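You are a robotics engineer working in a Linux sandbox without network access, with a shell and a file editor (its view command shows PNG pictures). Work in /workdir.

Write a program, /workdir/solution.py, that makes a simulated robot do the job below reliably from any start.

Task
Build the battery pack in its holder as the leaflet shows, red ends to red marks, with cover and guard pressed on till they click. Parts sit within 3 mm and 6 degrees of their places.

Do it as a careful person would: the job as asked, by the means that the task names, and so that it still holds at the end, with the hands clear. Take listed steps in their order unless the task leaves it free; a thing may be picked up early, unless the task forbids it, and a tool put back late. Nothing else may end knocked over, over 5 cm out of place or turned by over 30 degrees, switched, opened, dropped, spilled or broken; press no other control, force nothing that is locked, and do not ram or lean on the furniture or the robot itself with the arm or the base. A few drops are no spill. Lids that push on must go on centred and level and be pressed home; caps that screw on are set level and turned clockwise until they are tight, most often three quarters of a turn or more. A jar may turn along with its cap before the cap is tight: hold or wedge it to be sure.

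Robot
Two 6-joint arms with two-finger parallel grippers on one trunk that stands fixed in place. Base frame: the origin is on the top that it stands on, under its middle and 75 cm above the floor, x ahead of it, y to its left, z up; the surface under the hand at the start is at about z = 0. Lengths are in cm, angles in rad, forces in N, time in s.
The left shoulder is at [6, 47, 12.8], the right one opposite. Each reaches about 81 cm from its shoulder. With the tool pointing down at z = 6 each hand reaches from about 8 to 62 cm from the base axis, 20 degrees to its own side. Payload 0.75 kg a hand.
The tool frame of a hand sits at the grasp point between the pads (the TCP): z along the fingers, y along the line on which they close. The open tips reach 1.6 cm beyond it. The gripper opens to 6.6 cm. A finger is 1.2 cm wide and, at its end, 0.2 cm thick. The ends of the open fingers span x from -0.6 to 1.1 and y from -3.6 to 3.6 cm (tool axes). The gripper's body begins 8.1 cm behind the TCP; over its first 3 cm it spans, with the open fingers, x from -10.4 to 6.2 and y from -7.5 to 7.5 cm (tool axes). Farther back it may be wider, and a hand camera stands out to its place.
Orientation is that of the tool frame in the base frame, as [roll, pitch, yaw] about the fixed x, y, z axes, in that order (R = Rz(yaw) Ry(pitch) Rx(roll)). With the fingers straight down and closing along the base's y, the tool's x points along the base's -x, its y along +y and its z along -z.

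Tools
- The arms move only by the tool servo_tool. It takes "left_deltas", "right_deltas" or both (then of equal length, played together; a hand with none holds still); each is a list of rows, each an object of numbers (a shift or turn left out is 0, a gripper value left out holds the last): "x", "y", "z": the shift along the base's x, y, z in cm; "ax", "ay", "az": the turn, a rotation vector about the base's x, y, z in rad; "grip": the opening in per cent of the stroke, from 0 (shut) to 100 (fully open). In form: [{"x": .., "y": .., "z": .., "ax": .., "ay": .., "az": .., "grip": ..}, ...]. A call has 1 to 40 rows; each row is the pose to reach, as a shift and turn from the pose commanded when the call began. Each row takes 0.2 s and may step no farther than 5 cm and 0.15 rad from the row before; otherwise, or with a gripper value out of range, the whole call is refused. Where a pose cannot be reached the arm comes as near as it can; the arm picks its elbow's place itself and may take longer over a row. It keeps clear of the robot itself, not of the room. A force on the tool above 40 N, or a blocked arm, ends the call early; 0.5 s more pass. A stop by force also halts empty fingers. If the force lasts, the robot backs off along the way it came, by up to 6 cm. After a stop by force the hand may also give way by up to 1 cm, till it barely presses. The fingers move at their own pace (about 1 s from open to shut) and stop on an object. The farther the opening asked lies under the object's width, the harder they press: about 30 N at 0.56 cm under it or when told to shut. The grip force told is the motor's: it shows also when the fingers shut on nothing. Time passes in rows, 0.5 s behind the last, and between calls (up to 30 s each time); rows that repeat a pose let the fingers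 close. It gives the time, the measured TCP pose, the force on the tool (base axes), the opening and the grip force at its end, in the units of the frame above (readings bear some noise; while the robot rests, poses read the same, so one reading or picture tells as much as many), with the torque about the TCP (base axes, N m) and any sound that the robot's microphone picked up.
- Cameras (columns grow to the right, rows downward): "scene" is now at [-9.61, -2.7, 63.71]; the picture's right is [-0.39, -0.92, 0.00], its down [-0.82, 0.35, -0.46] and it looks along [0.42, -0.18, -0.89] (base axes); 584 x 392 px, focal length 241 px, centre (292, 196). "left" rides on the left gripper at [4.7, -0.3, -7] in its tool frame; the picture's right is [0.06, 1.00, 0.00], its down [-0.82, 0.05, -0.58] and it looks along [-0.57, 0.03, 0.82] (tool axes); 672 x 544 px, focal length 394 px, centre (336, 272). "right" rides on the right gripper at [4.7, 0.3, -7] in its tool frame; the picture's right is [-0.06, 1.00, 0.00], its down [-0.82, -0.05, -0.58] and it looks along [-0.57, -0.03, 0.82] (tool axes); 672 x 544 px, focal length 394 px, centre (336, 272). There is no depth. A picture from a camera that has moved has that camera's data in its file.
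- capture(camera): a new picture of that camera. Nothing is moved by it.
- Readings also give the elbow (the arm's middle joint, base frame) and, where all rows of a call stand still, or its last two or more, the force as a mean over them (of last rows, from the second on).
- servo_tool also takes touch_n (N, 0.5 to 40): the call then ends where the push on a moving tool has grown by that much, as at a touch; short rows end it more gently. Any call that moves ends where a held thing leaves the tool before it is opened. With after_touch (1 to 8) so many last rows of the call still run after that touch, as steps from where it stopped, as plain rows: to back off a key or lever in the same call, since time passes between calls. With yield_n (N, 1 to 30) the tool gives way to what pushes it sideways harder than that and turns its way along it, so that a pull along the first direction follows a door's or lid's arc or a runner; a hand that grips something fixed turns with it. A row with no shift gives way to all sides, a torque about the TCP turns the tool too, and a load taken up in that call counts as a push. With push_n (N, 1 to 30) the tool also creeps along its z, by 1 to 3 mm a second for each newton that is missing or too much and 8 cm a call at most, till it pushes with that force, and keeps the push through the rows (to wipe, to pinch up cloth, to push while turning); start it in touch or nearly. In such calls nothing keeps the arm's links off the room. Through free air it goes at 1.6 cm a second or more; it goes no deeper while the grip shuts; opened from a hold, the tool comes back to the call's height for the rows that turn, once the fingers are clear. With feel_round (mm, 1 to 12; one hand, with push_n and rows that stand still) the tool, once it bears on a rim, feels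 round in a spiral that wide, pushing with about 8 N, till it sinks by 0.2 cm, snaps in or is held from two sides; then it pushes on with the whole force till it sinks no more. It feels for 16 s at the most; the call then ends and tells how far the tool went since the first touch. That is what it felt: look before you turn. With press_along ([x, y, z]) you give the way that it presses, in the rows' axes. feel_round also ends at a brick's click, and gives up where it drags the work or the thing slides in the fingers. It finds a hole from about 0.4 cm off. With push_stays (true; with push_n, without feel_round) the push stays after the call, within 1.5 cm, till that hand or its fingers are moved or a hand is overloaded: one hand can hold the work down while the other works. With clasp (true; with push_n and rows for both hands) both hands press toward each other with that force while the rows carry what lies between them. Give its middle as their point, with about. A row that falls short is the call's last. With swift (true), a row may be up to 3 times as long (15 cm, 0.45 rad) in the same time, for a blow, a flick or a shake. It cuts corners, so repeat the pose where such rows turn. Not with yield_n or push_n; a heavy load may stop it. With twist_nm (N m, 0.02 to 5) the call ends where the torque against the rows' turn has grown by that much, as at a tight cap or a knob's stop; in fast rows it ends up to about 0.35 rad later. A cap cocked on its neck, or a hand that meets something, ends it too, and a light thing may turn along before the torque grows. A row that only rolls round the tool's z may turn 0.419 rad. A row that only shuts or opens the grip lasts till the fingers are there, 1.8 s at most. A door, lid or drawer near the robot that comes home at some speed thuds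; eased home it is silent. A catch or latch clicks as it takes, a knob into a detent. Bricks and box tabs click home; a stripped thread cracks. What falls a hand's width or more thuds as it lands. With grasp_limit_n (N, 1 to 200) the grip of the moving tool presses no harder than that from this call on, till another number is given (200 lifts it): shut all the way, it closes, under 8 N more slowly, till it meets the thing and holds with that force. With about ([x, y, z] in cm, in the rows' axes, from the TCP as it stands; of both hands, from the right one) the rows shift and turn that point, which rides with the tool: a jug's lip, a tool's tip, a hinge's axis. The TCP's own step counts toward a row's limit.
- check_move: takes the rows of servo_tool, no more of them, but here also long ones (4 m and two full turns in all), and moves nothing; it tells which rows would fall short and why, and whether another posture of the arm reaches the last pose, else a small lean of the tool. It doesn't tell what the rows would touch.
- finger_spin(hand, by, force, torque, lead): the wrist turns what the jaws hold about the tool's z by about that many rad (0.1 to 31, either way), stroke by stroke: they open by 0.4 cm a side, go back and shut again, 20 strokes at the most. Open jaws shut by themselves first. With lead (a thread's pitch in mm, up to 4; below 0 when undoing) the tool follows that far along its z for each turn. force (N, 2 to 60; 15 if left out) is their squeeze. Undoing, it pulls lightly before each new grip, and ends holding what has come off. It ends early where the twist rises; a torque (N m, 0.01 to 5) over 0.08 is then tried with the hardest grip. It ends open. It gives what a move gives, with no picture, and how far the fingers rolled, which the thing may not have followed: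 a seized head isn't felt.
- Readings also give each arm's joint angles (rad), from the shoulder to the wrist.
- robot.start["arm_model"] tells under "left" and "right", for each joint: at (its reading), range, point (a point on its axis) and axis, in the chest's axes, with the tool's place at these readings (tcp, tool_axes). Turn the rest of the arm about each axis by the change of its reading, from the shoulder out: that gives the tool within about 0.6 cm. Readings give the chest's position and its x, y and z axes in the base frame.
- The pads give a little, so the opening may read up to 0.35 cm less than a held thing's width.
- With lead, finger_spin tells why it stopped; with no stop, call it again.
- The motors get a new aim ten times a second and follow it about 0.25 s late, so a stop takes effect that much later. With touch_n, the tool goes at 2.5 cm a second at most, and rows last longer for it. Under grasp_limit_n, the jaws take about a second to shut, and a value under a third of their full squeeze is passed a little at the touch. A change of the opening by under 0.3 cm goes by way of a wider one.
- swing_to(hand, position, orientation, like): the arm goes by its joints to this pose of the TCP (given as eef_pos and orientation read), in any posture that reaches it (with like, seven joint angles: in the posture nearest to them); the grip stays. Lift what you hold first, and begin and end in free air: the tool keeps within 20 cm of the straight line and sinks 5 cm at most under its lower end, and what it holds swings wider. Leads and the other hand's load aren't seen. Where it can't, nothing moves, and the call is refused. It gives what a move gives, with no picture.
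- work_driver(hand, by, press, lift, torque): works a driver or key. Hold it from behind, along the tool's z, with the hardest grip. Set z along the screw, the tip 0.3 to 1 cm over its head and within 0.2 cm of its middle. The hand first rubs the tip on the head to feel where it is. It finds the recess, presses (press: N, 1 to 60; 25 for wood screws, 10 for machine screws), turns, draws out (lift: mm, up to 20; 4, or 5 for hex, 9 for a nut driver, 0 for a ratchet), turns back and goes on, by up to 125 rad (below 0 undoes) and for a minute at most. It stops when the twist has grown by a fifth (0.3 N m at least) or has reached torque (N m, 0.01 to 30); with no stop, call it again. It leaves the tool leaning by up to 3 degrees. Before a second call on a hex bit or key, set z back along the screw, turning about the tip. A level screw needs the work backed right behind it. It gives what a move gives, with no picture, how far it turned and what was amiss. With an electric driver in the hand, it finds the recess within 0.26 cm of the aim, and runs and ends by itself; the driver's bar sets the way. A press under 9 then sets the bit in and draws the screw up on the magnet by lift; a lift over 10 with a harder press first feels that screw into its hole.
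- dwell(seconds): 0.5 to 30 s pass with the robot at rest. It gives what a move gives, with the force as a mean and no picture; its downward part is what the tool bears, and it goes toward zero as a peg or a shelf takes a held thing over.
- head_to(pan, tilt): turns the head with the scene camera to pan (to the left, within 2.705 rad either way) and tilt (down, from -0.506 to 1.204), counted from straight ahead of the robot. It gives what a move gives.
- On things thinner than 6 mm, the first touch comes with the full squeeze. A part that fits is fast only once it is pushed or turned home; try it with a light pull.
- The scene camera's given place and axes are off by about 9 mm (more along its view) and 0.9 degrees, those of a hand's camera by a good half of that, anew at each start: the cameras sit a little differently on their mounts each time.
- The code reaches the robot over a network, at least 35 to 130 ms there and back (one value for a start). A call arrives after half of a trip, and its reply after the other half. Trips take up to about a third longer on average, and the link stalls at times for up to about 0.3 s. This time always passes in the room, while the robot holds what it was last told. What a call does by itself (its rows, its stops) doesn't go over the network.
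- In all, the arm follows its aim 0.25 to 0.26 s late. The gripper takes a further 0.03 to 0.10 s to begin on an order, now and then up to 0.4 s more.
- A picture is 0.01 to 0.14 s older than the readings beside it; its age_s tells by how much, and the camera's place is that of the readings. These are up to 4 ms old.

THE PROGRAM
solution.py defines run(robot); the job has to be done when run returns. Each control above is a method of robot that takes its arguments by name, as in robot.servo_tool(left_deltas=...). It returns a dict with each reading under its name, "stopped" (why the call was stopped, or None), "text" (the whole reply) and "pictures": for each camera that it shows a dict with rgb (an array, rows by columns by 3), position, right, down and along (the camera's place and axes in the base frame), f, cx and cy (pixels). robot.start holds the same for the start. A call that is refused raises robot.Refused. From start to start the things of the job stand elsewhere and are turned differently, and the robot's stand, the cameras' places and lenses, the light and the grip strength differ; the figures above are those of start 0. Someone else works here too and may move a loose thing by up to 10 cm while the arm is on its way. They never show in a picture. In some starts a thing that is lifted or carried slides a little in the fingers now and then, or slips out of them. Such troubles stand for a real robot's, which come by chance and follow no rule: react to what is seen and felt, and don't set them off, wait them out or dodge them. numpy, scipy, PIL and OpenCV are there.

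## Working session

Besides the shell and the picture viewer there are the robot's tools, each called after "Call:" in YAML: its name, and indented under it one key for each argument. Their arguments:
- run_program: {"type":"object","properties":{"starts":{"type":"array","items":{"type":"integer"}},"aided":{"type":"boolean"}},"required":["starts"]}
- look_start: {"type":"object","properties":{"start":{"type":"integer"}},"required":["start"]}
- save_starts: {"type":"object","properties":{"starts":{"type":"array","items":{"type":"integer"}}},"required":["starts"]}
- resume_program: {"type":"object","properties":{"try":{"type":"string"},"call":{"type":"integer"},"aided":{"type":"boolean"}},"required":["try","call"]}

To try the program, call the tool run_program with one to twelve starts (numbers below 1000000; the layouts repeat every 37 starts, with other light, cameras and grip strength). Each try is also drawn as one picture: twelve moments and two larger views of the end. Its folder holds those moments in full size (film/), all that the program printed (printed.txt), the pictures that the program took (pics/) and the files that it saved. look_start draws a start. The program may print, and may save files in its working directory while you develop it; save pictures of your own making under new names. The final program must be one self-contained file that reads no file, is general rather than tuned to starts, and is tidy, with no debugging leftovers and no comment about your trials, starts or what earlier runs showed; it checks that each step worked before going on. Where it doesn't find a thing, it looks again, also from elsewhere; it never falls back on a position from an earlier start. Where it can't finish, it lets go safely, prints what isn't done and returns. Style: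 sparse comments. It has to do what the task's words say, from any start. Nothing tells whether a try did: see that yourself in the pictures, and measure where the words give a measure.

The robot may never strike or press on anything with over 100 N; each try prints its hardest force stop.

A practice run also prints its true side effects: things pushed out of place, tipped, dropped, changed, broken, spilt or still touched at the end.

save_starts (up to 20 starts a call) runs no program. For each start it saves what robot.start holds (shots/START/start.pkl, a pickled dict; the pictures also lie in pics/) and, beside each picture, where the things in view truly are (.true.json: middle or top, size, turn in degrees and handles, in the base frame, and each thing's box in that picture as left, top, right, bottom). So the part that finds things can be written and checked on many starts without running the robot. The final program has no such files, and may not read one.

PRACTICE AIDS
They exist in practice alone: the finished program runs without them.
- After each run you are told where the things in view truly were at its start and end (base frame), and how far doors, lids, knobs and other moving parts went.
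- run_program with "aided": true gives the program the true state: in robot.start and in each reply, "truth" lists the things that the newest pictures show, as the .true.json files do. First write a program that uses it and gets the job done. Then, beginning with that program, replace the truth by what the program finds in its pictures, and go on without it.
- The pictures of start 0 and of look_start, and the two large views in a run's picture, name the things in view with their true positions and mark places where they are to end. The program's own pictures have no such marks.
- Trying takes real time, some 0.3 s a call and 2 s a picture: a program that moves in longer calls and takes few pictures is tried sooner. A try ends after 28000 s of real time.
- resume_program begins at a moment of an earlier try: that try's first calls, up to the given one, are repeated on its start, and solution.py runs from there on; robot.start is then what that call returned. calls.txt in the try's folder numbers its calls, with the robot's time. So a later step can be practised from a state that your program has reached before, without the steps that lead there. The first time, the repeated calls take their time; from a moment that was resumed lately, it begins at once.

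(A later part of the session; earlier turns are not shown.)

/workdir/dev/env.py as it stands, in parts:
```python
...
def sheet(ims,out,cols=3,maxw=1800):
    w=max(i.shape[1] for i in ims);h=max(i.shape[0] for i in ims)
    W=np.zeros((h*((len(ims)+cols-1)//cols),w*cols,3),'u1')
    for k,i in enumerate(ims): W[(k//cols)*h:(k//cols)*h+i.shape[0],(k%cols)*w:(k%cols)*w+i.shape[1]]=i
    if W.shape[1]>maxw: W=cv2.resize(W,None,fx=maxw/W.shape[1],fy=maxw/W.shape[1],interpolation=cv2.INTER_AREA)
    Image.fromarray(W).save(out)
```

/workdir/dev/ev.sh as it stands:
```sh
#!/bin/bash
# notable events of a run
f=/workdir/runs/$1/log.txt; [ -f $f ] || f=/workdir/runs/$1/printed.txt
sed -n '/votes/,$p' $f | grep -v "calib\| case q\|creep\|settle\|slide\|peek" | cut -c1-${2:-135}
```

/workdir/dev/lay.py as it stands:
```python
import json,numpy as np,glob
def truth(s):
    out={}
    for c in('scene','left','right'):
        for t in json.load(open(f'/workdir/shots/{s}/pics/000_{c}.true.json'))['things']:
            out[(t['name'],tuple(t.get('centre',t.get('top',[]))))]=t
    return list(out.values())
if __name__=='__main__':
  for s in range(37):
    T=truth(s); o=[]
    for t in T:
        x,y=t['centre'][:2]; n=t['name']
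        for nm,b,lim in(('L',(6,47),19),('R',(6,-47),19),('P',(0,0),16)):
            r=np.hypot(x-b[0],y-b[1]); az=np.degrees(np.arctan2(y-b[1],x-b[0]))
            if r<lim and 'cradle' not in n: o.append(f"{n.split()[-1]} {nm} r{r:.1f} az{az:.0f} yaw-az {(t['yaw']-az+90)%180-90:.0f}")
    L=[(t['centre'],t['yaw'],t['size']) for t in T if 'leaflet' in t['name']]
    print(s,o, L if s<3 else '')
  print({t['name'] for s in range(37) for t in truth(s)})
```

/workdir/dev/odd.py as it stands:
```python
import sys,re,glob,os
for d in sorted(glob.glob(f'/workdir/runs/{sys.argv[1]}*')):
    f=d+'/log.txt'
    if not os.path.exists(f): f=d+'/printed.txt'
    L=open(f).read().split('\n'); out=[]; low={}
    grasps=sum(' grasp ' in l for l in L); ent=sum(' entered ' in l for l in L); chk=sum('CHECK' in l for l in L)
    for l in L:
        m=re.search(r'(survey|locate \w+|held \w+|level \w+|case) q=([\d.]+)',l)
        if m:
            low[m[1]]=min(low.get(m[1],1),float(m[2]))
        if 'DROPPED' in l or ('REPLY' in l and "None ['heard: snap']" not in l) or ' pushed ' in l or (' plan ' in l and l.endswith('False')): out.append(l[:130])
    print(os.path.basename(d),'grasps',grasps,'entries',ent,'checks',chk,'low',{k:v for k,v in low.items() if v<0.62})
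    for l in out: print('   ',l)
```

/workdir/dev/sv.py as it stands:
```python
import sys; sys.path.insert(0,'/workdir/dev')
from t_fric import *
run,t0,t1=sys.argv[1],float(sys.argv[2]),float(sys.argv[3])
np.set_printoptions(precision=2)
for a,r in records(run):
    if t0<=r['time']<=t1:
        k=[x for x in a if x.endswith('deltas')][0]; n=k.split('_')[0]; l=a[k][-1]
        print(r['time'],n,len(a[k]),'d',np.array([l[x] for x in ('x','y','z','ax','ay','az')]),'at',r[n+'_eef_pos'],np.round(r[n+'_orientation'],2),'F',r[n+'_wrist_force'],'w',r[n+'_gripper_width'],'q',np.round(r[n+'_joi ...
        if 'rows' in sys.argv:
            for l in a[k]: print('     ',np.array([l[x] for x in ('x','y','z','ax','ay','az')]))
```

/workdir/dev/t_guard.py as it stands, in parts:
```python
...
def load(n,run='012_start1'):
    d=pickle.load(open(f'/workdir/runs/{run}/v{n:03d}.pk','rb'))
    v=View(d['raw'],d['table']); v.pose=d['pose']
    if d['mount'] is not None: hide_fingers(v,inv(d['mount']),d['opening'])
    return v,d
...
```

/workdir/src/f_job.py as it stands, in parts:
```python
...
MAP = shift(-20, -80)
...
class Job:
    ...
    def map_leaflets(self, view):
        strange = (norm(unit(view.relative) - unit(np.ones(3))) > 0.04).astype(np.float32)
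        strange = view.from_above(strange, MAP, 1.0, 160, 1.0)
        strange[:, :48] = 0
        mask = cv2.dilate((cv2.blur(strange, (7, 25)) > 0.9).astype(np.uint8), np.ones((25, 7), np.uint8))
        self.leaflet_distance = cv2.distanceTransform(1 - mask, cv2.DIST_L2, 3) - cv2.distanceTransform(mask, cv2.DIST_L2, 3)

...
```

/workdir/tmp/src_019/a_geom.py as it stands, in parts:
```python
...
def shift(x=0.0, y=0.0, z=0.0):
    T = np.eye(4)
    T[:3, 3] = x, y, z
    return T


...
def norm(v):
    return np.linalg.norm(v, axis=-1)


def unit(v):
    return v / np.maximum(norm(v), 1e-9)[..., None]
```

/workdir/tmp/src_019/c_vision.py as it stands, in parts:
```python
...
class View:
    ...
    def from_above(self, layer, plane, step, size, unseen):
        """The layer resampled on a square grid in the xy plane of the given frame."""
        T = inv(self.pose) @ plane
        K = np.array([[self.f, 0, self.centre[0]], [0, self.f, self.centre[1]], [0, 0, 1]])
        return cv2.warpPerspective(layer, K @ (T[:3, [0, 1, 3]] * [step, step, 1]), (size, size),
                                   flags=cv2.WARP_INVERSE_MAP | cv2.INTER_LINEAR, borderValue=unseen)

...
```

Call:
run_program:
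  starts: [62,53,42,55,41,44,47,69]

```text
start 62: the program ran to its end; ended at 590 s after 492 calls; force stops 0; side effects: none; picture: runs/020_start62/film.png
truly, at the start (base frame, cm): battery cell middle [14.1, 34.8, 1.7], turned -66.0 degrees; battery cell middle [16.0, 30.6, 1.7], turned -66.0 degrees; battery cell middle [17.9, 26.4, 1.7], turned -66.0 degrees; battery cell middle [19.8, 22.2, 1.7], turned -66.0 degrees; battery cell middle [21.7, 18.1, 1.7], turned -66.0 degrees; cell clamp middle [23.8, 44.8, 0.5], turned 30.0 degrees; circuit board middle [23.3, -15.9, 1.0], turned 17.0 degrees; pack cover middle [9.1, -18.7, 2.8], turned -80.0 degrees; terminal guard middle [30.6, -34.7, 0.8], turned 13.0 degrees; lower pack case middle [22.0, 1.0, 3.3], turned -90.0 degrees; battery pack leaflet middle [53.0, 23.7, 13.3], turned -86.0 degrees; cell cradle middle [17.8, 26.5, 0.6], turned -66.0 degrees; stereo camera leaflet middle [54.1, -23.0, 13.3], turned 90.0 degrees; camera cover middle [72.5, -3.5, 2.2], turned 90.0 degrees
truly, at the end (base frame, cm): battery cell middle [21.9, 1.0, 2.9], turned 90.0 degrees; battery cell middle [21.9, 3.3, 2.9], turned -90.0 degrees; battery cell middle [22.0, -1.2, 2.9], turned 90.0 degrees; battery cell middle [22.0, 5.5, 2.9], turned 90.0 degrees; battery cell middle [22.1, -3.4, 2.9], turned -90.0 degrees; cell clamp middle [22.1, 1.0, 4.3], turned -90.0 degrees; circuit board middle [22.0, 1.1, 5.8], turned -90.0 degrees; pack cover middle [22.0, 1.0, 4.8], turned -90.0 degrees; terminal guard middle [22.0, 1.0, 7.1], turned -90.0 degrees; cell cradle middle [17.6, 26.9, 0.6], turned -65.0 degrees; desktop computer plug middle [3.8, -76.0, 7.5], turned 90.0 degrees; battery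 pack leaflet middle [53.0, 23.7, 13.3], turned -86.0 degrees; stereo camera leaflet middle [54.1, -23.0, 13.3], turned 90.0 degrees

start 53: the program ran to its end; ended at 642 s after 533 calls; force stops 0; side effects: none; picture: runs/020_start53/film.png
truly, at the start (base frame, cm): battery cell middle [16.1, 36.8, 1.7], turned -93.0 degrees; battery cell middle [15.9, 32.2, 1.7], turned -94.0 degrees; battery cell middle [15.6, 27.6, 1.7], turned -94.0 degrees; battery cell middle [15.3, 23.1, 1.7], turned -93.0 degrees; battery cell middle [15.0, 18.5, 1.7], turned -94.0 degrees; cell clamp middle [27.9, 29.3, 0.5], turned 54.0 degrees; circuit board middle [15.4, -34.5, 1.0], turned -152.0 degrees; pack cover middle [30.5, -17.1, 2.8], turned -85.0 degrees; terminal guard middle [35.8, -31.3, 0.8], turned 49.0 degrees; lower pack case middle [27.0, 6.0, 3.3], turned -90.0 degrees; stereo camera leaflet middle [59.1, -18.0, 13.3], turned 90.0 degrees; cell cradle middle [15.6, 27.7, 0.6], turned -94.0 degrees; battery pack leaflet middle [54.0, 36.7, 13.3], turned -88.0 degrees
truly, at the end (base frame, cm): battery cell middle [27.0, 6.0, 2.9], turned 90.0 degrees; battery cell middle [27.0, 8.2, 2.9], turned -90.0 degrees; battery cell middle [27.0, 3.8, 2.9], turned 90.0 degrees; battery cell middle [26.9, 10.4, 2.9], turned 90.0 degrees; battery cell middle [27.0, 1.5, 2.9], turned -90.0 degrees; cell clamp middle [27.0, 6.0, 4.3], turned -90.0 degrees; circuit board middle [27.0, 5.9, 5.8], turned -90.0 degrees; pack cover middle [27.0, 6.0, 4.8], turned 90.0 degrees; terminal guard middle [27.0, 6.0, 7.1], turned 90.0 degrees; cell cradle middle [15.5, 27.7, 0.6], turned -93.0 degrees; battery pack leaflet middle [54.0, 36.7, 13.3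], turned -88.0 degrees; lower pack case middle [27.0, 6.0, 3.3], turned -90.0 degrees

start 42: the program ran to its end; ended at 693 s after 516 calls; force stops 0; side effects: none; picture: runs/020_start42/film.png
truly, at the start (base frame, cm): battery cell middle [8.6, 31.1, 1.7], turned -76.0 degrees; battery cell middle [9.7, 26.6, 1.7], turned -76.0 degrees; battery cell middle [10.8, 22.1, 1.7], turned -76.0 degrees; battery cell middle [11.8, 17.7, 1.7], turned -76.0 degrees; battery cell middle [12.9, 13.2, 1.7], turned -76.0 degrees; cell clamp middle [32.4, 16.4, 0.5], turned -77.0 degrees; circuit board middle [18.3, -30.4, 1.0], turned 42.0 degrees; pack cover middle [34.9, -23.4, 2.8], turned -74.0 degrees; terminal guard middle [25.6, -45.2, 0.8], turned 133.0 degrees; battery pack leaflet middle [55.2, 18.4, 13.3], turned -86.0 degrees; lower pack case middle [27.0, -4.0, 3.3], turned -90.0 degrees; cell cradle middle [10.8, 22.2, 0.6], turned -76.0 degrees; stereo camera leaflet middle [59.1, -28.0, 13.3], turned 90.0 degrees
truly, at the end (base frame, cm): pack cover middle [27.0, -4.0, 4.8], turned -90.0 degrees; terminal guard middle [27.0, -4.0, 7.1], turned 90.0 degrees; cell cradle middle [10.7, 23.0, 0.6], turned -77.0 degrees; stereo camera leaflet middle [59.1, -28.1, 13.3], turned 90.0 degrees; lower pack case middle [27.0, -4.0, 3.3], turned -90.0 degrees

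start 55: the program ran to its end; ended at 641 s after 525 calls; force stops 0; side effects: none; picture: runs/020_start55/film.png
truly, at the start (base frame, cm): battery cell middle [21.2, 32.2, 1.7], turned -76.0 degrees; battery cell middle [22.3, 27.8, 1.7], turned -76.0 degrees; battery cell middle [23.4, 23.3, 1.7], turned -76.0 degrees; battery cell middle [24.5, 18.8, 1.7], turned -76.0 degrees; battery cell middle [25.6, 14.3, 1.7], turned -76.0 degrees; cell clamp middle [34.1, 15.5, 0.5], turned 93.0 degrees; circuit board middle [13.1, -21.7, 1.0], turned -167.0 degrees; pack cover middle [34.4, -32.8, 2.8], turned -77.0 degrees; terminal guard middle [16.7, -37.0, 0.8], turned -58.0 degrees; lower pack case middle [27.0, -4.0, 3.3], turned -90.0 degrees; cell cradle middle [23.4, 23.4, 0.6], turned -76.0 degrees; battery pack leaflet middle [56.2, 19.0, 13.3], turned -89.0 degrees; stereo camera leaflet middle [59.1, -28.0, 13.3], turned 90.0 degrees
truly, at the end (base frame, cm): pack cover middle [27.0, -4.0, 4.8], turned -90.0 degrees; terminal guard middle [27.0, -4.0, 7.1], turned -90.0 degrees; cell cradle middle [23.3, 23.5, 0.6], turned -76.0 degrees; stereo camera leaflet middle [59.1, -28.0, 13.3], turned 90.0 degrees

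start 41: the program ran to its end; ended at 587 s after 469 calls; force stops 0; side effects: none; picture: runs/020_start41/film.png
truly, at the start (base frame, cm): battery cell middle [27.9, 31.0, 1.7], turned -73.0 degrees; battery cell middle [29.3, 26.6, 1.7], turned -73.0 degrees; battery cell middle [30.7, 22.2, 1.7], turned -73.0 degrees; battery cell middle [32.1, 17.9, 1.7], turned -73.0 degrees; battery cell middle [33.4, 13.5, 1.7], turned -73.0 degrees; cell clamp middle [10.5, 27.3, 0.5], turned -124.0 degrees; circuit board middle [19.2, -39.5, 1.0], turned 92.0 degrees; pack cover middle [37.3, -44.6, 2.8], turned 99.0 degrees; terminal guard middle [26.8, -20.8, 0.8], turned -155.0 degrees; lower pack case middle [27.0, -4.0, 3.3], turned -90.0 degrees; cell cradle middle [30.7, 22.3, 0.6], turned -73.0 degrees; battery pack leaflet middle [58.3, 20.6, 13.3], turned -103.0 degrees; stereo camera leaflet middle [59.1, -28.0, 13.3], turned 90.0 degrees
truly, at the end (base frame, cm): battery cell middle [26.9, -3.9, 2.9], turned 90.0 degrees; battery cell middle [26.9, -1.8, 2.9], turned -90.0 degrees; battery cell middle [26.9, -6.2, 2.9], turned 90.0 degrees; battery cell middle [26.9, 0.5, 2.9], turned 90.0 degrees; battery cell middle [27.0, -8.4, 2.9], turned -90.0 degrees; cell clamp middle [26.9, -3.9, 4.3], turned -90.0 degrees; pack cover middle [27.0, -4.0, 4.8], turned 90.0 degrees; terminal guard middle [27.0, -4.0, 7.1], turned 90.0 degrees; cell cradle middle [30.5, 22.5, 0.6], turned -73.0 degrees; stereo camera leaflet middle [59.1, -28.0, 13.3], turned 90.0 degrees; battery pack leaflet middle [58.3, 20.6, 13.3], turned -103.0 degrees

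start 44: the program ran to its end; ended at 640 s after 492 calls; force stops 0; side effects: none; picture: runs/020_start44/film.png
truly, at the start (base frame, cm): battery cell middle [16.4, 33.0, 1.7], turned -104.0 degrees; battery cell middle [15.2, 28.5, 1.7], turned -104.0 degrees; battery cell middle [14.1, 24.0, 1.7], turned -104.0 degrees; battery cell middle [12.9, 19.6, 1.7], turned -104.0 degrees; battery cell middle [11.8, 15.1, 1.7], turned -104.0 degrees; cell clamp middle [28.4, 27.3, 0.5], turned -110.0 degrees; circuit board middle [11.6, -0.6, 1.0], turned -99.0 degrees; pack cover middle [36.8, -21.5, 2.8], turned -117.0 degrees; terminal guard middle [25.2, -45.0, 0.8], turned -90.0 degrees; battery pack leaflet middle [58.2, 23.0, 13.3], turned -79.0 degrees; lower pack case middle [27.0, 1.0, 3.3], turned -90.0 degrees; cell cradle middle [14.1, 24.1, 0.6], turned -104.0 degrees; stereo camera leaflet middle [59.1, -23.0, 13.3], turned 90.0 degrees
truly, at the end (base frame, cm): battery cell middle [27.1, 0.9, 2.9], turned 90.0 degrees; battery cell middle [27.1, 3.1, 2.9], turned -90.0 degrees; battery cell middle [27.0, -1.3, 2.9], turned 90.0 degrees; battery cell middle [27.0, 5.3, 2.9], turned 90.0 degrees; battery cell middle [27.1, -3.5, 2.9], turned -90.0 degrees; circuit board middle [27.0, 1.0, 5.8], turned -90.0 degrees; pack cover middle [27.0, 0.9, 4.8], turned 90.0 degrees; terminal guard middle [27.0, 0.9, 7.1], turned -90.0 degrees; cell cradle middle [14.1, 24.3, 0.6], turned -104.0 degrees; battery pack leaflet middle [58.2, 23.0, 13.3], turned -79.0 degrees; stereo camera leaflet middle [59.1, -23.0, 13.3], turned 90.0 degrees

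start 47: the program ran to its end; ended at 595 s after 503 calls; force stops 0; side effects: none; picture: runs/020_start47/film.png
truly, at the start (base frame, cm): battery cell middle [0.9, 30.6, 1.7], turned -91.0 degrees; battery cell middle [0.8, 26.0, 1.7], turned -91.0 degrees; battery cell middle [0.7, 21.4, 1.7], turned -91.0 degrees; battery cell middle [0.6, 16.8, 1.7], turned -91.0 degrees; battery cell middle [0.5, 12.2, 1.7], turned -91.0 degrees; cell clamp middle [14.5, 34.0, 0.5], turned 168.0 degrees; circuit board middle [4.8, -22.7, 1.0], turned 95.0 degrees; pack cover middle [23.9, -22.2, 2.8], turned 8.0 degrees; terminal guard middle [18.9, -37.5, 0.8], turned 154.0 degrees; battery pack leaflet middle [46.2, 26.8, 13.3], turned -92.0 degrees; stereo camera leaflet middle [49.1, -23.0, 13.3], turned 90.0 degrees; lower pack case middle [17.0, 1.0, 3.3], turned -90.0 degrees; camera cover middle [67.5, -3.5, 2.2], turned 90.0 degrees; cell cradle middle [0.7, 21.5, 0.6], turned -91.0 degrees; lens rack middle [68.0, 28.0, 0.8], turned 90.0 degrees
truly, at the end (base frame, cm): battery cell middle [17.0, 1.1, 2.9], turned 90.0 degrees; battery cell middle [16.9, 3.3, 2.9], turned -90.0 degrees; battery cell middle [16.9, -1.3, 2.9], turned 90.0 degrees; battery cell middle [16.9, 5.5, 2.9], turned 90.0 degrees; battery cell middle [16.9, -3.5, 2.9], turned -90.0 degrees; cell clamp middle [17.0, 1.0, 4.3], turned 90.0 degrees; circuit board middle [17.0, 1.0, 5.8], turned -90.0 degrees; pack cover middle [17.0, 1.0, 4.8], turned -90.0 degrees; terminal guard middle [17.0, 1.0, 7.1], turned 90.0 degrees; battery pack leaflet middle [46.2, 26.8, 13.3], turned -92.0 degrees; stereo camera leaflet middle [49.1, -23.0, 13.3], turned 90.0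 degrees; cell cradle middle [0.7, 21.6, 0.6], turned -91.0 degrees

start 69: the program ran to its end; ended at 596 s after 464 calls; force stops 0; side effects: none; picture: runs/020_start69/film.png
truly, at the start (base frame, cm): battery cell middle [30.6, 32.1, 1.7], turned -85.0 degrees; battery cell middle [30.9, 27.5, 1.7], turned -85.0 degrees; battery cell middle [31.3, 22.9, 1.7], turned -85.0 degrees; battery cell middle [31.7, 18.4, 1.7], turned -85.0 degrees; battery cell middle [32.1, 13.8, 1.7], turned -85.0 degrees; cell clamp middle [14.9, -2.6, 0.5], turned -73.0 degrees; circuit board middle [26.2, -21.6, 1.0], turned 22.0 degrees; pack cover middle [31.7, -36.8, 2.8], turned 72.0 degrees; terminal guard middle [8.0, -34.5, 0.8], turned -1.0 degrees; battery pack leaflet middle [49.5, 28.2, 13.3], turned -94.0 degrees; cell cradle middle [31.3, 23.0, 0.6], turned -85.0 degrees; lower pack case middle [27.0, -4.0, 3.3], turned -90.0 degrees; stereo camera leaflet middle [59.1, -28.0, 13.3], turned 90.0 degrees
truly, at the end (base frame, cm): battery cell middle [26.9, -3.9, 2.9], turned 90.0 degrees; battery cell middle [27.0, -1.8, 2.9], turned -89.0 degrees; battery cell middle [26.9, -6.3, 2.9], turned 90.0 degrees; battery cell middle [26.9, 0.5, 2.9], turned 90.0 degrees; battery cell middle [27.0, -8.4, 2.9], turned -90.0 degrees; cell clamp middle [27.0, -3.9, 4.3], turned -90.0 degrees; circuit board middle [26.9, -4.0, 5.8], turned -90.0 degrees; pack cover middle [26.9, -4.0, 4.8], turned -90.0 degrees; terminal guard middle [26.9, -4.0, 7.1], turned -90.0 degrees; cell cradle middle [31.3, 22.9, 0.6], turned -85.0 degrees; battery pack leaflet middle [49.5, 28.2, 13.3], turned -94.0 degrees; stereo camera leaflet middle [59.1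, -28.0, 13.3], turned 90.0 degrees; lower pack case middle [26.9, -4.0, 3.3], turned -90.0 degrees
```

```bash
cd /workdir; python3 dev/odd.py 020
```

```text
020_start41 grasps 9 entries 5 checks 0 low {'survey': 0.38, 'held cell': 0.6, 'case': 0.0}
020_start42 grasps 9 entries 4 checks 1 low {'survey': 0.06, 'held cell': 0.61, 'case': 0.0, 'locate guard': 0.0}
020_start44 grasps 9 entries 5 checks 0 low {'case': 0.5}
020_start47 grasps 9 entries 5 checks 18 low {'survey': 0.02, 'case': 0.57}
020_start53 grasps 10 entries 5 checks 13 low {'case': 0.0, 'held board': 0.22}
020_start55 grasps 10 entries 4 checks 0 low {'survey': 0.44, 'case': 0.0, 'locate guard': 0.0}
     142.3 REPLY stopped in row 8 (left hand): the held thing left the tool; the commanded pose is now the measured one []
     142.3 DROPPED cell [22.24 16.4  11.98] stopped in row 8 (left hand): the held thing left the tool; the commanded pose is now the 
020_start62 grasps 9 entries 5 checks 4 low {'case': 0.0, 'held board': 0.59}
020_start69 grasps 9 entries 4 checks 0 low {'case': 0.0}
```

```bash
cd /workdir; bash dev/ev.sh 020_start55 125 | awk '$1>130 && $1<215'; echo; bash dev/ev.sh 020_start55 125 | awk '$1>560'; echo; bash dev/ev.sh 020_start42 125 | awk '$1>500'
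```

```text
 130.4 locate cell q=0.90 n=126 f017_024 at [23.79 18.42  1.61] d [-0.03  0.08  0.1   0.11  0.    0.01]
 138.8 grasp cell left -0.01 width 1.68 [-0.07  0.02  0.08 -0.05  0.34 -0.03]
 142.3 REPLY stopped in row 8 (left hand): the held thing left the tool; the commanded pose is now the measured one []
 142.3 DROPPED cell [22.24 16.4  11.98] stopped in row 8 (left hand): the held thing left the tool; the commanded pose is now
 150.2 locate cell q=0.95 n=110 f018_025 at [20.07 17.75  1.53] d [  1.21   4.36   1.03 -13.2    3.29  12.53]
 150.2 plan cell left 1.09 pick [ 0.    2.27  1.3   2.14  2.14 -0.16] width 1.8 True
 154.7 locate cell q=0.84 n=122 f019_026 at [20.06 17.74  1.46] d [-0.01  0.03 -0.07  1.5  -5.12 -0.  ]
 154.7 plan cell left 1.04 pick [ 0.    2.27  1.3   2.14  2.14 -0.16] width 1.8 True
 156.7 locate cell q=0.87 n=127 f020_027 at [20.03 17.73  1.48] d [ 0.    0.02  0.03  0.01 -0.    0.08]
 163.2 grasp cell left -0.01 width 1.68 [-0.    0.02  0.04 -0.24  0.46  0.05]
 175.0 held cell q=0.75 n=120 f021_028 at [26.22 -0.16 10.62] d [ 0.01  0.05  0.05 -0.04  0.05  0.29]
 180.8 held cell q=0.79 n=119 f022_030 at [26.57 -0.06  4.73] d [-0.   -0.01 -0.01 -0.   -0.   -0.03]
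 199.3 level cell q=0.91 n=86 f024_034 at [25.99 -0.08  2.88] d [ 0.04 -0.1  -0.   -0.   -0.    0.07]
 199.3 perched cell q=0.46 n=96 f024_035 at [26.07  0.18  3.32] d [-0.22 -0.02  0.43  7.66 -0.33  4.93]
 199.3 DONE cell
 199.3 plan cell left 1.14 pick [-0.   -2.03  1.2  -2.22  2.22  0.  ] width 1.8 True
 205.6 locate cell q=0.87 n=125 f025_036 at [22.86 22.86  1.61] d [ 0.18 -0.    0.17 -0.01  0.   -2.15]
 205.6 plan cell left 1.08 pick [-0.   -2.03  1.2  -2.22  2.22  0.  ] width 1.8 True
 207.7 locate cell q=0.85 n=124 f026_037 at [22.84 22.86  1.62] d [-0.01 -0.02  0.01 -0.03 -0.    0.15]

 563.9 locate guard q=0.19 n=116 f063_099 at [51.03 18.56  0.1 ] d [  1.9    6.69  -1.54  -6.52 -16.22 -96.29]
 563.9 locate guard q=0.30 n=126 f063_100 at [53.04 25.26 -0.02] d [  0.49   0.    -0.06  -0.     0.   -14.47]
 571.9 locate guard q=0.00 n=69 f064_101 at [44.16 28.13  0.  ] d [   9.56   -1.81    1.28   -3.08  -18.55 -120.96]
 571.9 locate guard q=0.31 n=174 f064_102 at [53.6  24.97  0.11] d [-0.1   0.25 -0.04 -0.   -0.02 -7.91]
 583.9 locate guard q=0.20 n=128 f065_103 at [51.86 18.25 -0.22] d [  1.07   6.82  -1.99  -9.17  21.47 171.52]
 583.9 locate guard q=0.00 n=84 f065_104 at [41.98 27.96  0.  ] d [ 11.7   -1.41   1.38  -7.14 -15.71 -91.22]
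 583.9 locate guard q=0.25 n=117 f065_105 at [53.63 25.22  0.09] d [-0.11  0.   -0.    0.   -0.   -8.  ]
 596.5 locate guard q=0.83 n=142 f067_106 at [ 16.31 -36.73  -0.28] d [ 0.89  0.34 -0.28 -0.01 -0.04 11.08]
 596.5 plan guard right 0.6 pick [ 0.6   0.    1.89 -0.   -2.99 -0.  ] width 3.9 True
 599.0 locate guard q=0.96 n=103 f068_107 at [ 16.2  -36.73  -0.2 ] d [-0.1   0.06  0.09  0.03  0.04 -0.94]
 599.0 plan guard right 0.63 pick [ 0.6   0.    1.89 -0.   -2.99 -0.  ] width 3.9 True
 600.8 locate guard q=0.70 n=158 f069_108 at [ 16.2  -36.74  -0.17] d [-0.   -0.    0.03  0.02 -0.02 -0.07]
 607.3 grasp guard left -0.08 width 3.78 [ 0.1   0.01  0.11  0.22 -0.24  0.27]
 614.2 held guard q=0.82 n=171 f070_109 at [26.3  -3.84 10.18] d [ 0.   -0.02  0.04 -0.46  0.27 -0.48]
 619.5 held guard q=0.74 n=171 f071_111 at [26.17 -3.58  8.1 ] d [ 0.01 -0.   -0.01 -0.24 -0.14 -0.12]
 630.6 REPLY None ['heard: snap']
 630.6 entered guard [ 0.02 -0.04 -0.15  0.1  -0.83 -0.35] [ 1.5  3.8 10.5]
 635.2 DONE guard

 501.7 grasp cover left 0.04 width 2.54 [ 0.01 -0.04 -0.01  0.5   0.08 -0.16]
 507.9 held cover q=0.84 n=130 f054_085 at [27.52 -4.66 11.37] d [ 0.03  0.    0.03 -0.02 -0.   -0.15]
 515.0 held cover q=0.88 n=130 f055_087 at [27.11 -4.68  5.8 ] d [ 0.    0.   -0.    0.01 -0.   -0.07]
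 535.2 REPLY None ['heard: snap']
 535.2 entered cover [ 0.05  0.02 -0.01  0.84  0.03  0.25] [ 1.7  3.  12.7]
 540.3 DONE cover
 547.0 plan guard left 2.81 pick [ 1.03  0.    1.78 -0.   -2.69 -0.  ] width 3.9 True
 557.3 locate guard q=0.42 n=69 f057_090 at [55.19 19.68 -0.01] d [-1.52  5.9  -0.01 13.74 -4.39 -4.08]
 557.3 locate guard q=0.47 n=32 f057_091 at [55.33 33.03  0.04] d [ 1.81 -7.03  0.04  0.01  0.01 39.1 ]
 557.3 locate guard q=0.02 n=41 f057_092 at [51.2  18.53  0.02] d [   2.04    8.04    0.02   -0.     -0.   -112.21]
 557.3 locate guard q=0.36 n=142 f057_093 at [54.42 25.64 -0.26] d [ 0.77  0.34 -0.26  0.    0.   99.78]
 567.3 locate guard q=0.02 n=55 f058_094 at [52.24 19.26  0.04] d [   1.23    7.07    0.04   -0.     -0.   -150.43]
 567.3 locate guard q=0.27 n=149 f058_095 at [54.64 24.87 -0.85] d [ 0.36  1.03 -0.85  0.01  0.    3.08]
 575.1 locate guard q=0.59 n=158 f059_096 at [56.93 24.18 -0.59] d [-2.03  1.11 -0.59 -0.01 -0.02 -0.79]
 575.1 plan guard left 7.21 pick [ 0.83  0.    1.85 -0.   -2.84 -0.  ] width 3.9 True
 589.5 locate guard q=0.00 n=142 f060_097 at [56.93 24.18 -0.59] d [-0.  0. -0. -0.  0. -0.]
 589.5 plan guard left 7.15 pick [ 0.83  0.    1.85 -0.   -2.84 -0.  ] width 3.9 True
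 593.6 locate guard q=0.00 n=92 f061_098 at [53.45 32.04  0.  ] d [   5.49   -6.63    0.58   -0.02    0.01 -141.72]
 593.6 locate guard q=0.00 n=72 f061_099 at [49.86 19.26  0.  ] d [  5.46   6.66   0.59  -0.     0.02 -36.71]
 593.6 locate guard q=0.00 n=98 f061_100 at [56.93 24.18 -0.59] d [-0.  0.  0.  0. -0. -0.]
 603.1 locate guard q=0.05 n=53 f062_101 at [53.25 18.22 -0.01] d [   1.92    6.73    0.58   -0.02    0.01 -152.1 ]
 603.1 locate guard q=0.03 n=174 f062_102 at [57.69 23.96 -0.49] d [-0.79 -0.    0.09  0.   -0.    4.01]
 611.1 locate guard q=0.00 n=90 f063_103 at [47.04 26.72 -0.  ] d [  10.21    0.24    0.58   -0.01    0.02 -111.71]
 611.1 locate guard q=0.03 n=174 f063_104 at [56.84 23.84 -0.6 ] d [ -0.01   0.35  -0.02  -0.    -0.   -12.62]
 622.5 locate guard q=0.02 n=94 f064_105 at [56.51 15.4   0.01] d [ -1.98   8.56   0.6   -0.01   0.02 -68.4 ]
 622.5 locate guard q=0.00 n=87 f064_106 at [45.95 26.63  0.  ] d [ 11.23   0.63   0.58  -0.01   0.02 -81.71]
 622.5 locate guard q=0.00 n=100 f064_107 at [56.93 24.18 -0.59] d [-0.  0.  0. -0.  0. -0.]
 634.5 locate guard q=0.88 n=71 f066_108 at [ 25.11 -46.17  -0.02] d [ -1.94  -0.2   -0.02  -0.    -0.   109.63]
 634.5 plan guard right 0.03 pick [-0.   -0.37  1.9   2.22  2.22 -0.  ] width 3.3 True
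 638.2 locate guard q=0.98 n=174 f067_109 at [ 25.24 -45.65  -0.31] d [  0.3   -0.45  -0.29  -0.    -0.01 -89.4 ]
 638.2 plan guard right 0.07 pick [0.37 0.   1.9  0.   3.14 0.  ] width 3.9 True
 640.6 locate guard q=0.90 n=174 f068_110 at [ 25.21 -45.72  -0.21] d [-0.07 -0.03  0.1   0.01 -0.02 -0.57]
 647.8 grasp guard left -0.05 width 3.78 [ 0.08 -0.01  0.09  0.28  0.09  0.05]
 655.6 held guard q=0.80 n=171 f069_111 at [27.38 -4.59 10.59] d [-0.01 -0.    0.06  0.25  0.67 -0.08]
 661.4 held guard q=0.79 n=171 f070_113 at [27.43 -4.7   8.08] d [ 0.    0.   -0.01  0.1  -0.01  0.06]
 682.4 REPLY None ['heard: snap']
 682.4 entered guard [-0.02  0.1  -0.12  0.29 -0.24  0.18] [ 0.5  1.2 13.3]
 687.3 DONE guard
```

View /workdir/runs/020_start42/film.png

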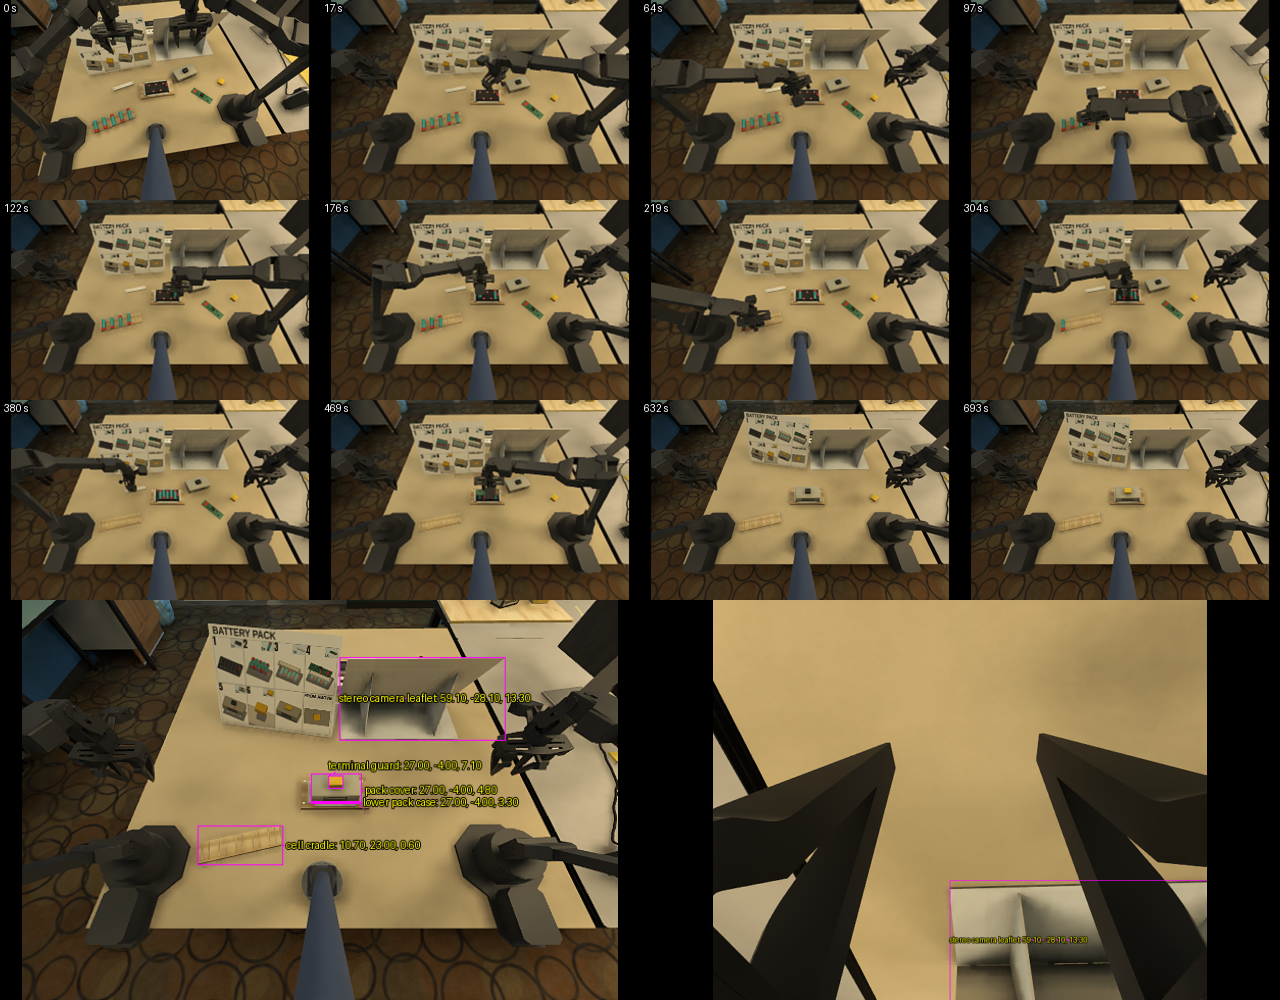

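```bash
cd /workdir; cat dev/t_guard.py | head -30; cat dev/env.py; grep votes runs/020_start42/log.txt runs/020_start55/log.txt | sed 's/array//g'; python3 dev/sv.py 020_start42 547 625 | cut -c1-170 | awk 'NR%1==0' | tail -32
```

```text
import sys; sys.path.insert(0,'/workdir/dev')
from env import *
import pickle
def load(n,run='012_start1'):
    d=pickle.load(open(f'/workdir/runs/{run}/v{n:03d}.pk','rb'))
    v=View(d['raw'],d['table']); v.pose=d['pose']
    if d['mount'] is not None: hide_fingers(v,inv(d['mount']),d['opening'])
    return v,d
if __name__=='__main__':
  for hx,hy,h,b in ((1.65,1.95,1.55,.12),(1.65,1.95,1.6,.2),(1.65,1.95,1.6,.3),(1.62,1.92,1.58,.15),(1.62,1.92,1.58,.08),(1.6,1.9,1.58,.08)):
    m=Model([box(hx,hy,(0,h),YELLOW,b)],0.1)
    out=[]
    for n,p in ((58,flat(26.41,-41.55,np.radians(27+90))),(59,flat(26.41,-41.55,np.radians(27+90))),(63,None)):
        v,d=load(n)
        if p is None: p=d['case']@shift(z=6.3)
        f=fit(v,m,p,LYING,[],(18,10,6,3.5,2.5))
        out.append((round(f.quality,2),to_vector(inv(p)@f.pose)[:3].round(2)))
    print(hx,hy,h,b,out)
import sys,glob,pickle,json,time
for f in sorted(glob.glob('/workdir/src/*.py')): exec(compile(open(f).read(),f,'exec'))
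from PIL import Image
sys.path.insert(0,'/workdir/dev')
from lay import truth
np.set_printoptions(linewidth=200,suppress=True,precision=3)
NAMES={'cell':'battery cell','clamp':'cell clamp','board':'circuit board','cover':'pack cover','guard':'terminal guard','case':'lower pack case'}
def sheet(ims,out,cols=3,maxw=1800):
    w=max(i.shape[1] for i in ims);h=max(i.shape[0] for i in ims)
    W=np.zeros((h*((len(ims)+cols-1)//cols),w*cols,3),'u1')
    for k,i in enumerate(ims): W[(k//cols)*h:(k//cols)*h+i.shape[0],(k%cols)*w:(k%cols)*w+i.shape[1]]=i
    if W.shape[1]>maxw: W=cv2.resize(W,None,fx=maxw/W.shape[1],fy=maxw/W.shape[1],interpolation=cv2.INTER_AREA)
    Image.fromarray(W).save(out)
runs/020_start42/log.txt:  80.4 votes [ 15. -16.  16. -16.  13.] parts [('cell', ([13.1, 18. ])), ('cell', ([10.7, 26.8])), ('cell', ([ 9.8, 31.6])), ('cell', ([14.1, 13.7])), ('cell', ([12.1, 22.6])), ('clamp', ([33.5, 17. ])), ('board', ([ 19.6, -30.4])), ('cover', ([ 36.3, -23.2])), ('guard', ([55.3, 25.8]))]
runs/020_start55/log.txt:  75.7 votes [ 15. -16.  16. -15.  15.] parts [('cell', ([23.5, 18.3])), ('cell', ([20.2, 31.6])), ('cell', ([22.5, 22.9])), ('cell', ([21.4, 27.5])), ('cell', ([24.5, 14. ])), ('clamp', ([33.3, 15.1])), ('board', ([ 12.1, -22.3])), ('cover', ([ 33.5, -33.1])), ('guard', ([54.6, 26. ]))]
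547.0 right 2 d [ 0.13 -0.54 -2.47  0.03  0.05 -0.  ] at [25.3, -45.86, 14.88] [ 3.09  0.02 -3.1 ] F [-0.3, 0.3, 4.0] w 3.82 q  
553.9 left 30 d [ 24.53 -17.29  -2.44   0.39  -0.27  -2.8 ] at [48.28, 29.73, 11.69] [ 2.93 -0.24  0.42] F [-5.9, 3.0, -1.3] w 6.59 q  
556.3 left 9 d [ 4.8  -3.49 -3.4   0.19 -0.13 -0.53] at [53.6, 26.01, 9.29] [ 3.1  -0.41 -0.19] F [0.3, -0.5, 5.1] w 6.59 q  
557.3 left 2 d [-0.03  0.09 -0.5   0.    0.    0.01] at [53.49, 26.07, 8.6] [ 3.1  -0.4  -0.18] F [0.2, -0.3, 5.1] w 6.59 q  
566.1 left 32 d [-2.49  1.28  3.31 -0.52  0.27  2.84] at [50.68, 27.21, 11.13] [-3.12 -0.03  2.69] F [-8.6, 3.2, -2.2] w 6.59 q  
567.3 left 3 d [-0.2   0.09 -1.85  0.01  0.02  0.1 ] at [50.7, 27.28, 9.71] [-3.12 -0.04  2.79] F [1.9, -0.8, 3.1] w 6.59 q  
575.1 left 30 d [ 1.97 -2.92  0.36  0.08  0.02  2.  ] at [52.72, 24.24, 10.44] [ 3.1  -0.   -1.49] F [1.0, -2.5, 4.6] w 6.55 q  
583.5 left 30 d [-24.3  -13.89   2.57   0.02  -0.21  -2.87] at [28.59, 10.6, 11.28] [-3.14  0.1   1.93] F [4.5, -6.8, 0.5] w 6.59 q  
589.5 left 27 d [26.37 14.32 -9.44  0.36 -0.34 -2.09] at [54.72, 24.69, 3.79] [ 3.11 -0.27 -0.21] F [1.3, -1.5, 5.3] w 6.59 q  
593.6 left 9 d [-3.12  0.77  3.98 -0.    0.   -0.  ] at [51.94, 25.67, 7.33] [ 3.11 -0.25 -0.2 ] F [1.7, -0.7, 3.5] w 6.59 q  
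601.9 left 32 d [ 0.67  0.19  4.59 -0.3   0.2   2.88] at [52.1, 25.82, 11.29] [-3.12 -0.04  2.68] F [-9.7, 4.2, -3.3] w 6.59 q  
603.1 left 3 d [-0.09  0.05 -2.44  0.01  0.01  0.1 ] at [52.19, 25.82, 9.23] [-3.12 -0.05  2.78] F [2.4, -1.9, 2.5] w 6.59 q  
611.1 left 31 d [ 2.2  -2.95  0.25  0.09 -0.    1.99] at [54.32, 22.83, 9.48] [ 3.1   0.01 -1.51] F [0.7, -0.2, 2.4] w 6.59 q  
619.1 left 31 d [-28.6   -2.11   2.36  -0.11   0.02  -2.82] at [25.47, 20.89, 11.86] [-3.1  -0.04  1.96] F [-2.9, 5.2, -1.5] w 6.59 q  
622.5 left 14 d [27.13  2.8  -2.36 -0.07 -0.   -1.18] at [52.89, 23.59, 9.56] [-3.11  0.04  0.78] F [2.2, -2.2, 4.1] w 6.59 q  
```

```bash
cd /workdir; cat > dev/t_leaf.py <<'E'
import sys; sys.path.insert(0,'/workdir/dev')
from t_guard import *
import os
runs=sorted(os.path.basename(d) for d in glob.glob('/workdir/runs/0[12][90]_start*') if os.path.basename(d)[:3] in('019','020'))
ims=[]
for run in runs:
    v,d=load(1,run)
    j=Job.__new__(Job); j.scene_error=np.eye(4); j.map_leaflets(v)
    top=np.clip(v.from_above(v.relative*v.table,MAP@shift(30,20),0.25,480,0),0,255).astype('u1')[:,:280]
    m=cv2.resize((j.leaflet_distance<=0).astype('u1')[20:140,30:100],None,fx=4,fy=4,interpolation=0)
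    cs,_=cv2.findContours(m,cv2.RETR_LIST,cv2.CHAIN_APPROX_NONE); top=np.ascontiguousarray(top); cv2.drawContours(top,cs,-1,(255,0,255),1)
    top=np.ascontiguousarray(top.transpose(1,0,2)[::-1,::-1]); cv2.putText(top,run,(5,270),0,0.5,(255,255,255))
    ims.append(top)
sheet(ims,'/workdir/tmp/leaf.png',3)
E
python3 dev/t_leaf.py
```

```text
(no output)
```

View /workdir/tmp/leaf.png

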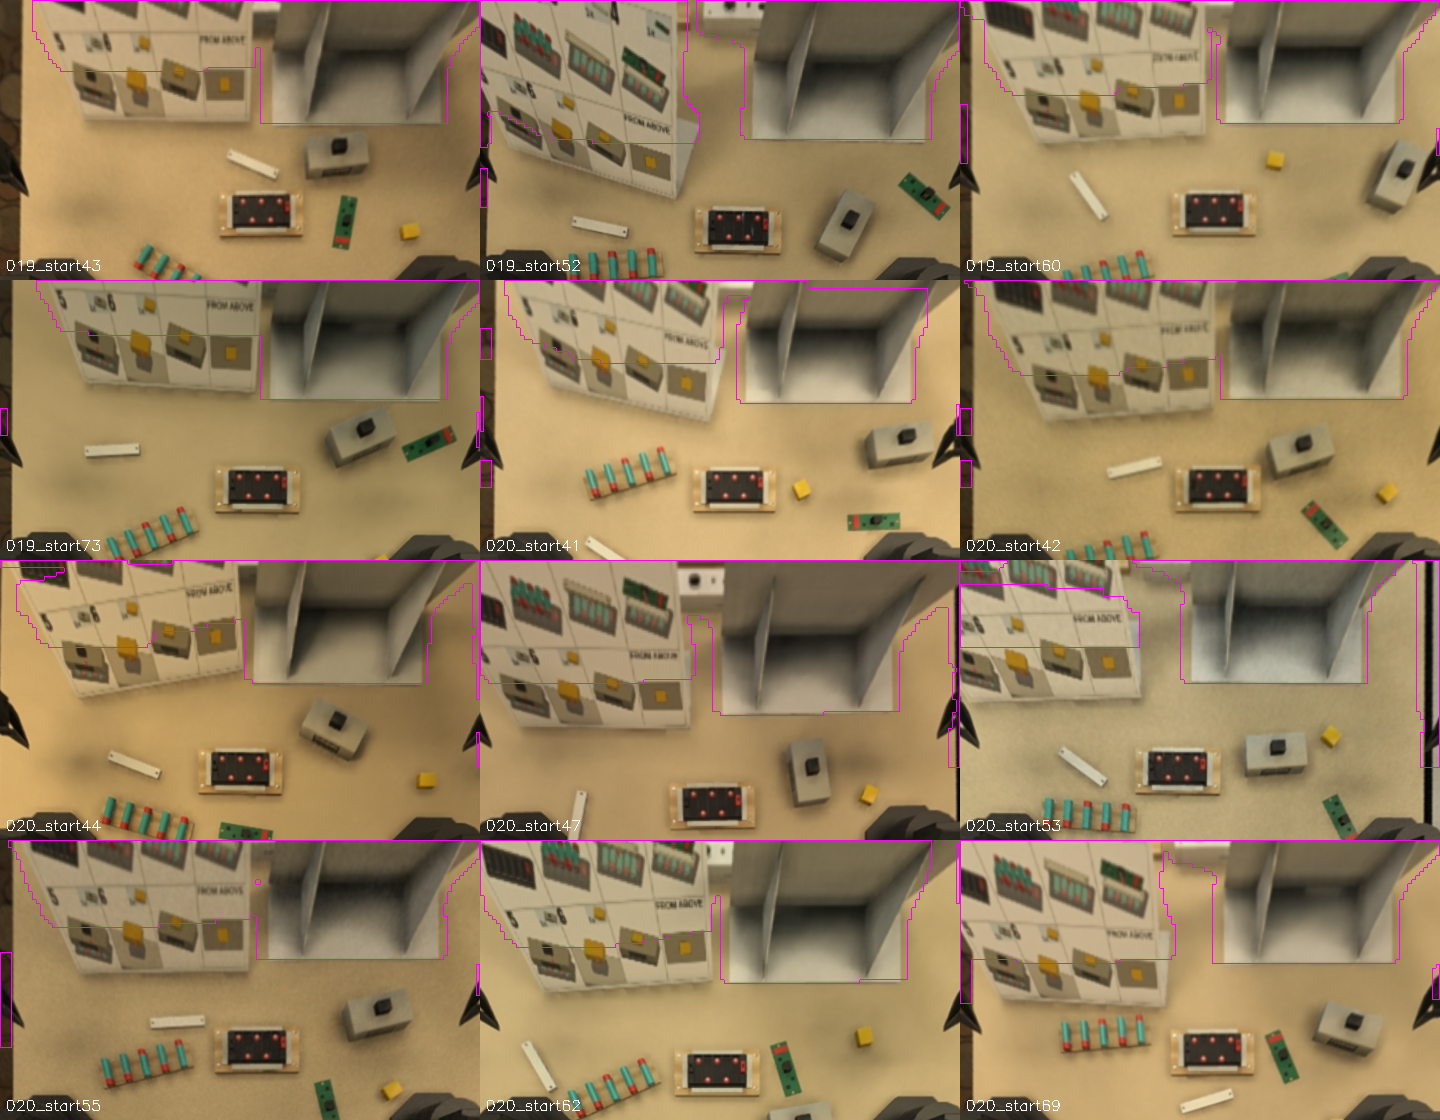

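```bash
cd /workdir; cat > dev/t_leaf2.py <<'E'
import sys; sys.path.insert(0,'/workdir/dev')
from t_guard import *
import os
runs=sorted(os.path.basename(d) for d in glob.glob('/workdir/runs/0[12][90]_start*') if os.path.basename(d)[:3] in('019','020'))
ims=[]
for run in runs:
    v,d=load(1,run)
    s=norm(unit(v.relative) - unit(np.ones(3)))
    im=np.dstack([s>0.04,s>0.028,s>0.055]).astype('u1')*255
    ims.append(im[:300,60:520])
sheet(ims,'/workdir/tmp/leaf.png',3)
E
python3 dev/t_leaf2.py
```

```text
(no output)
```

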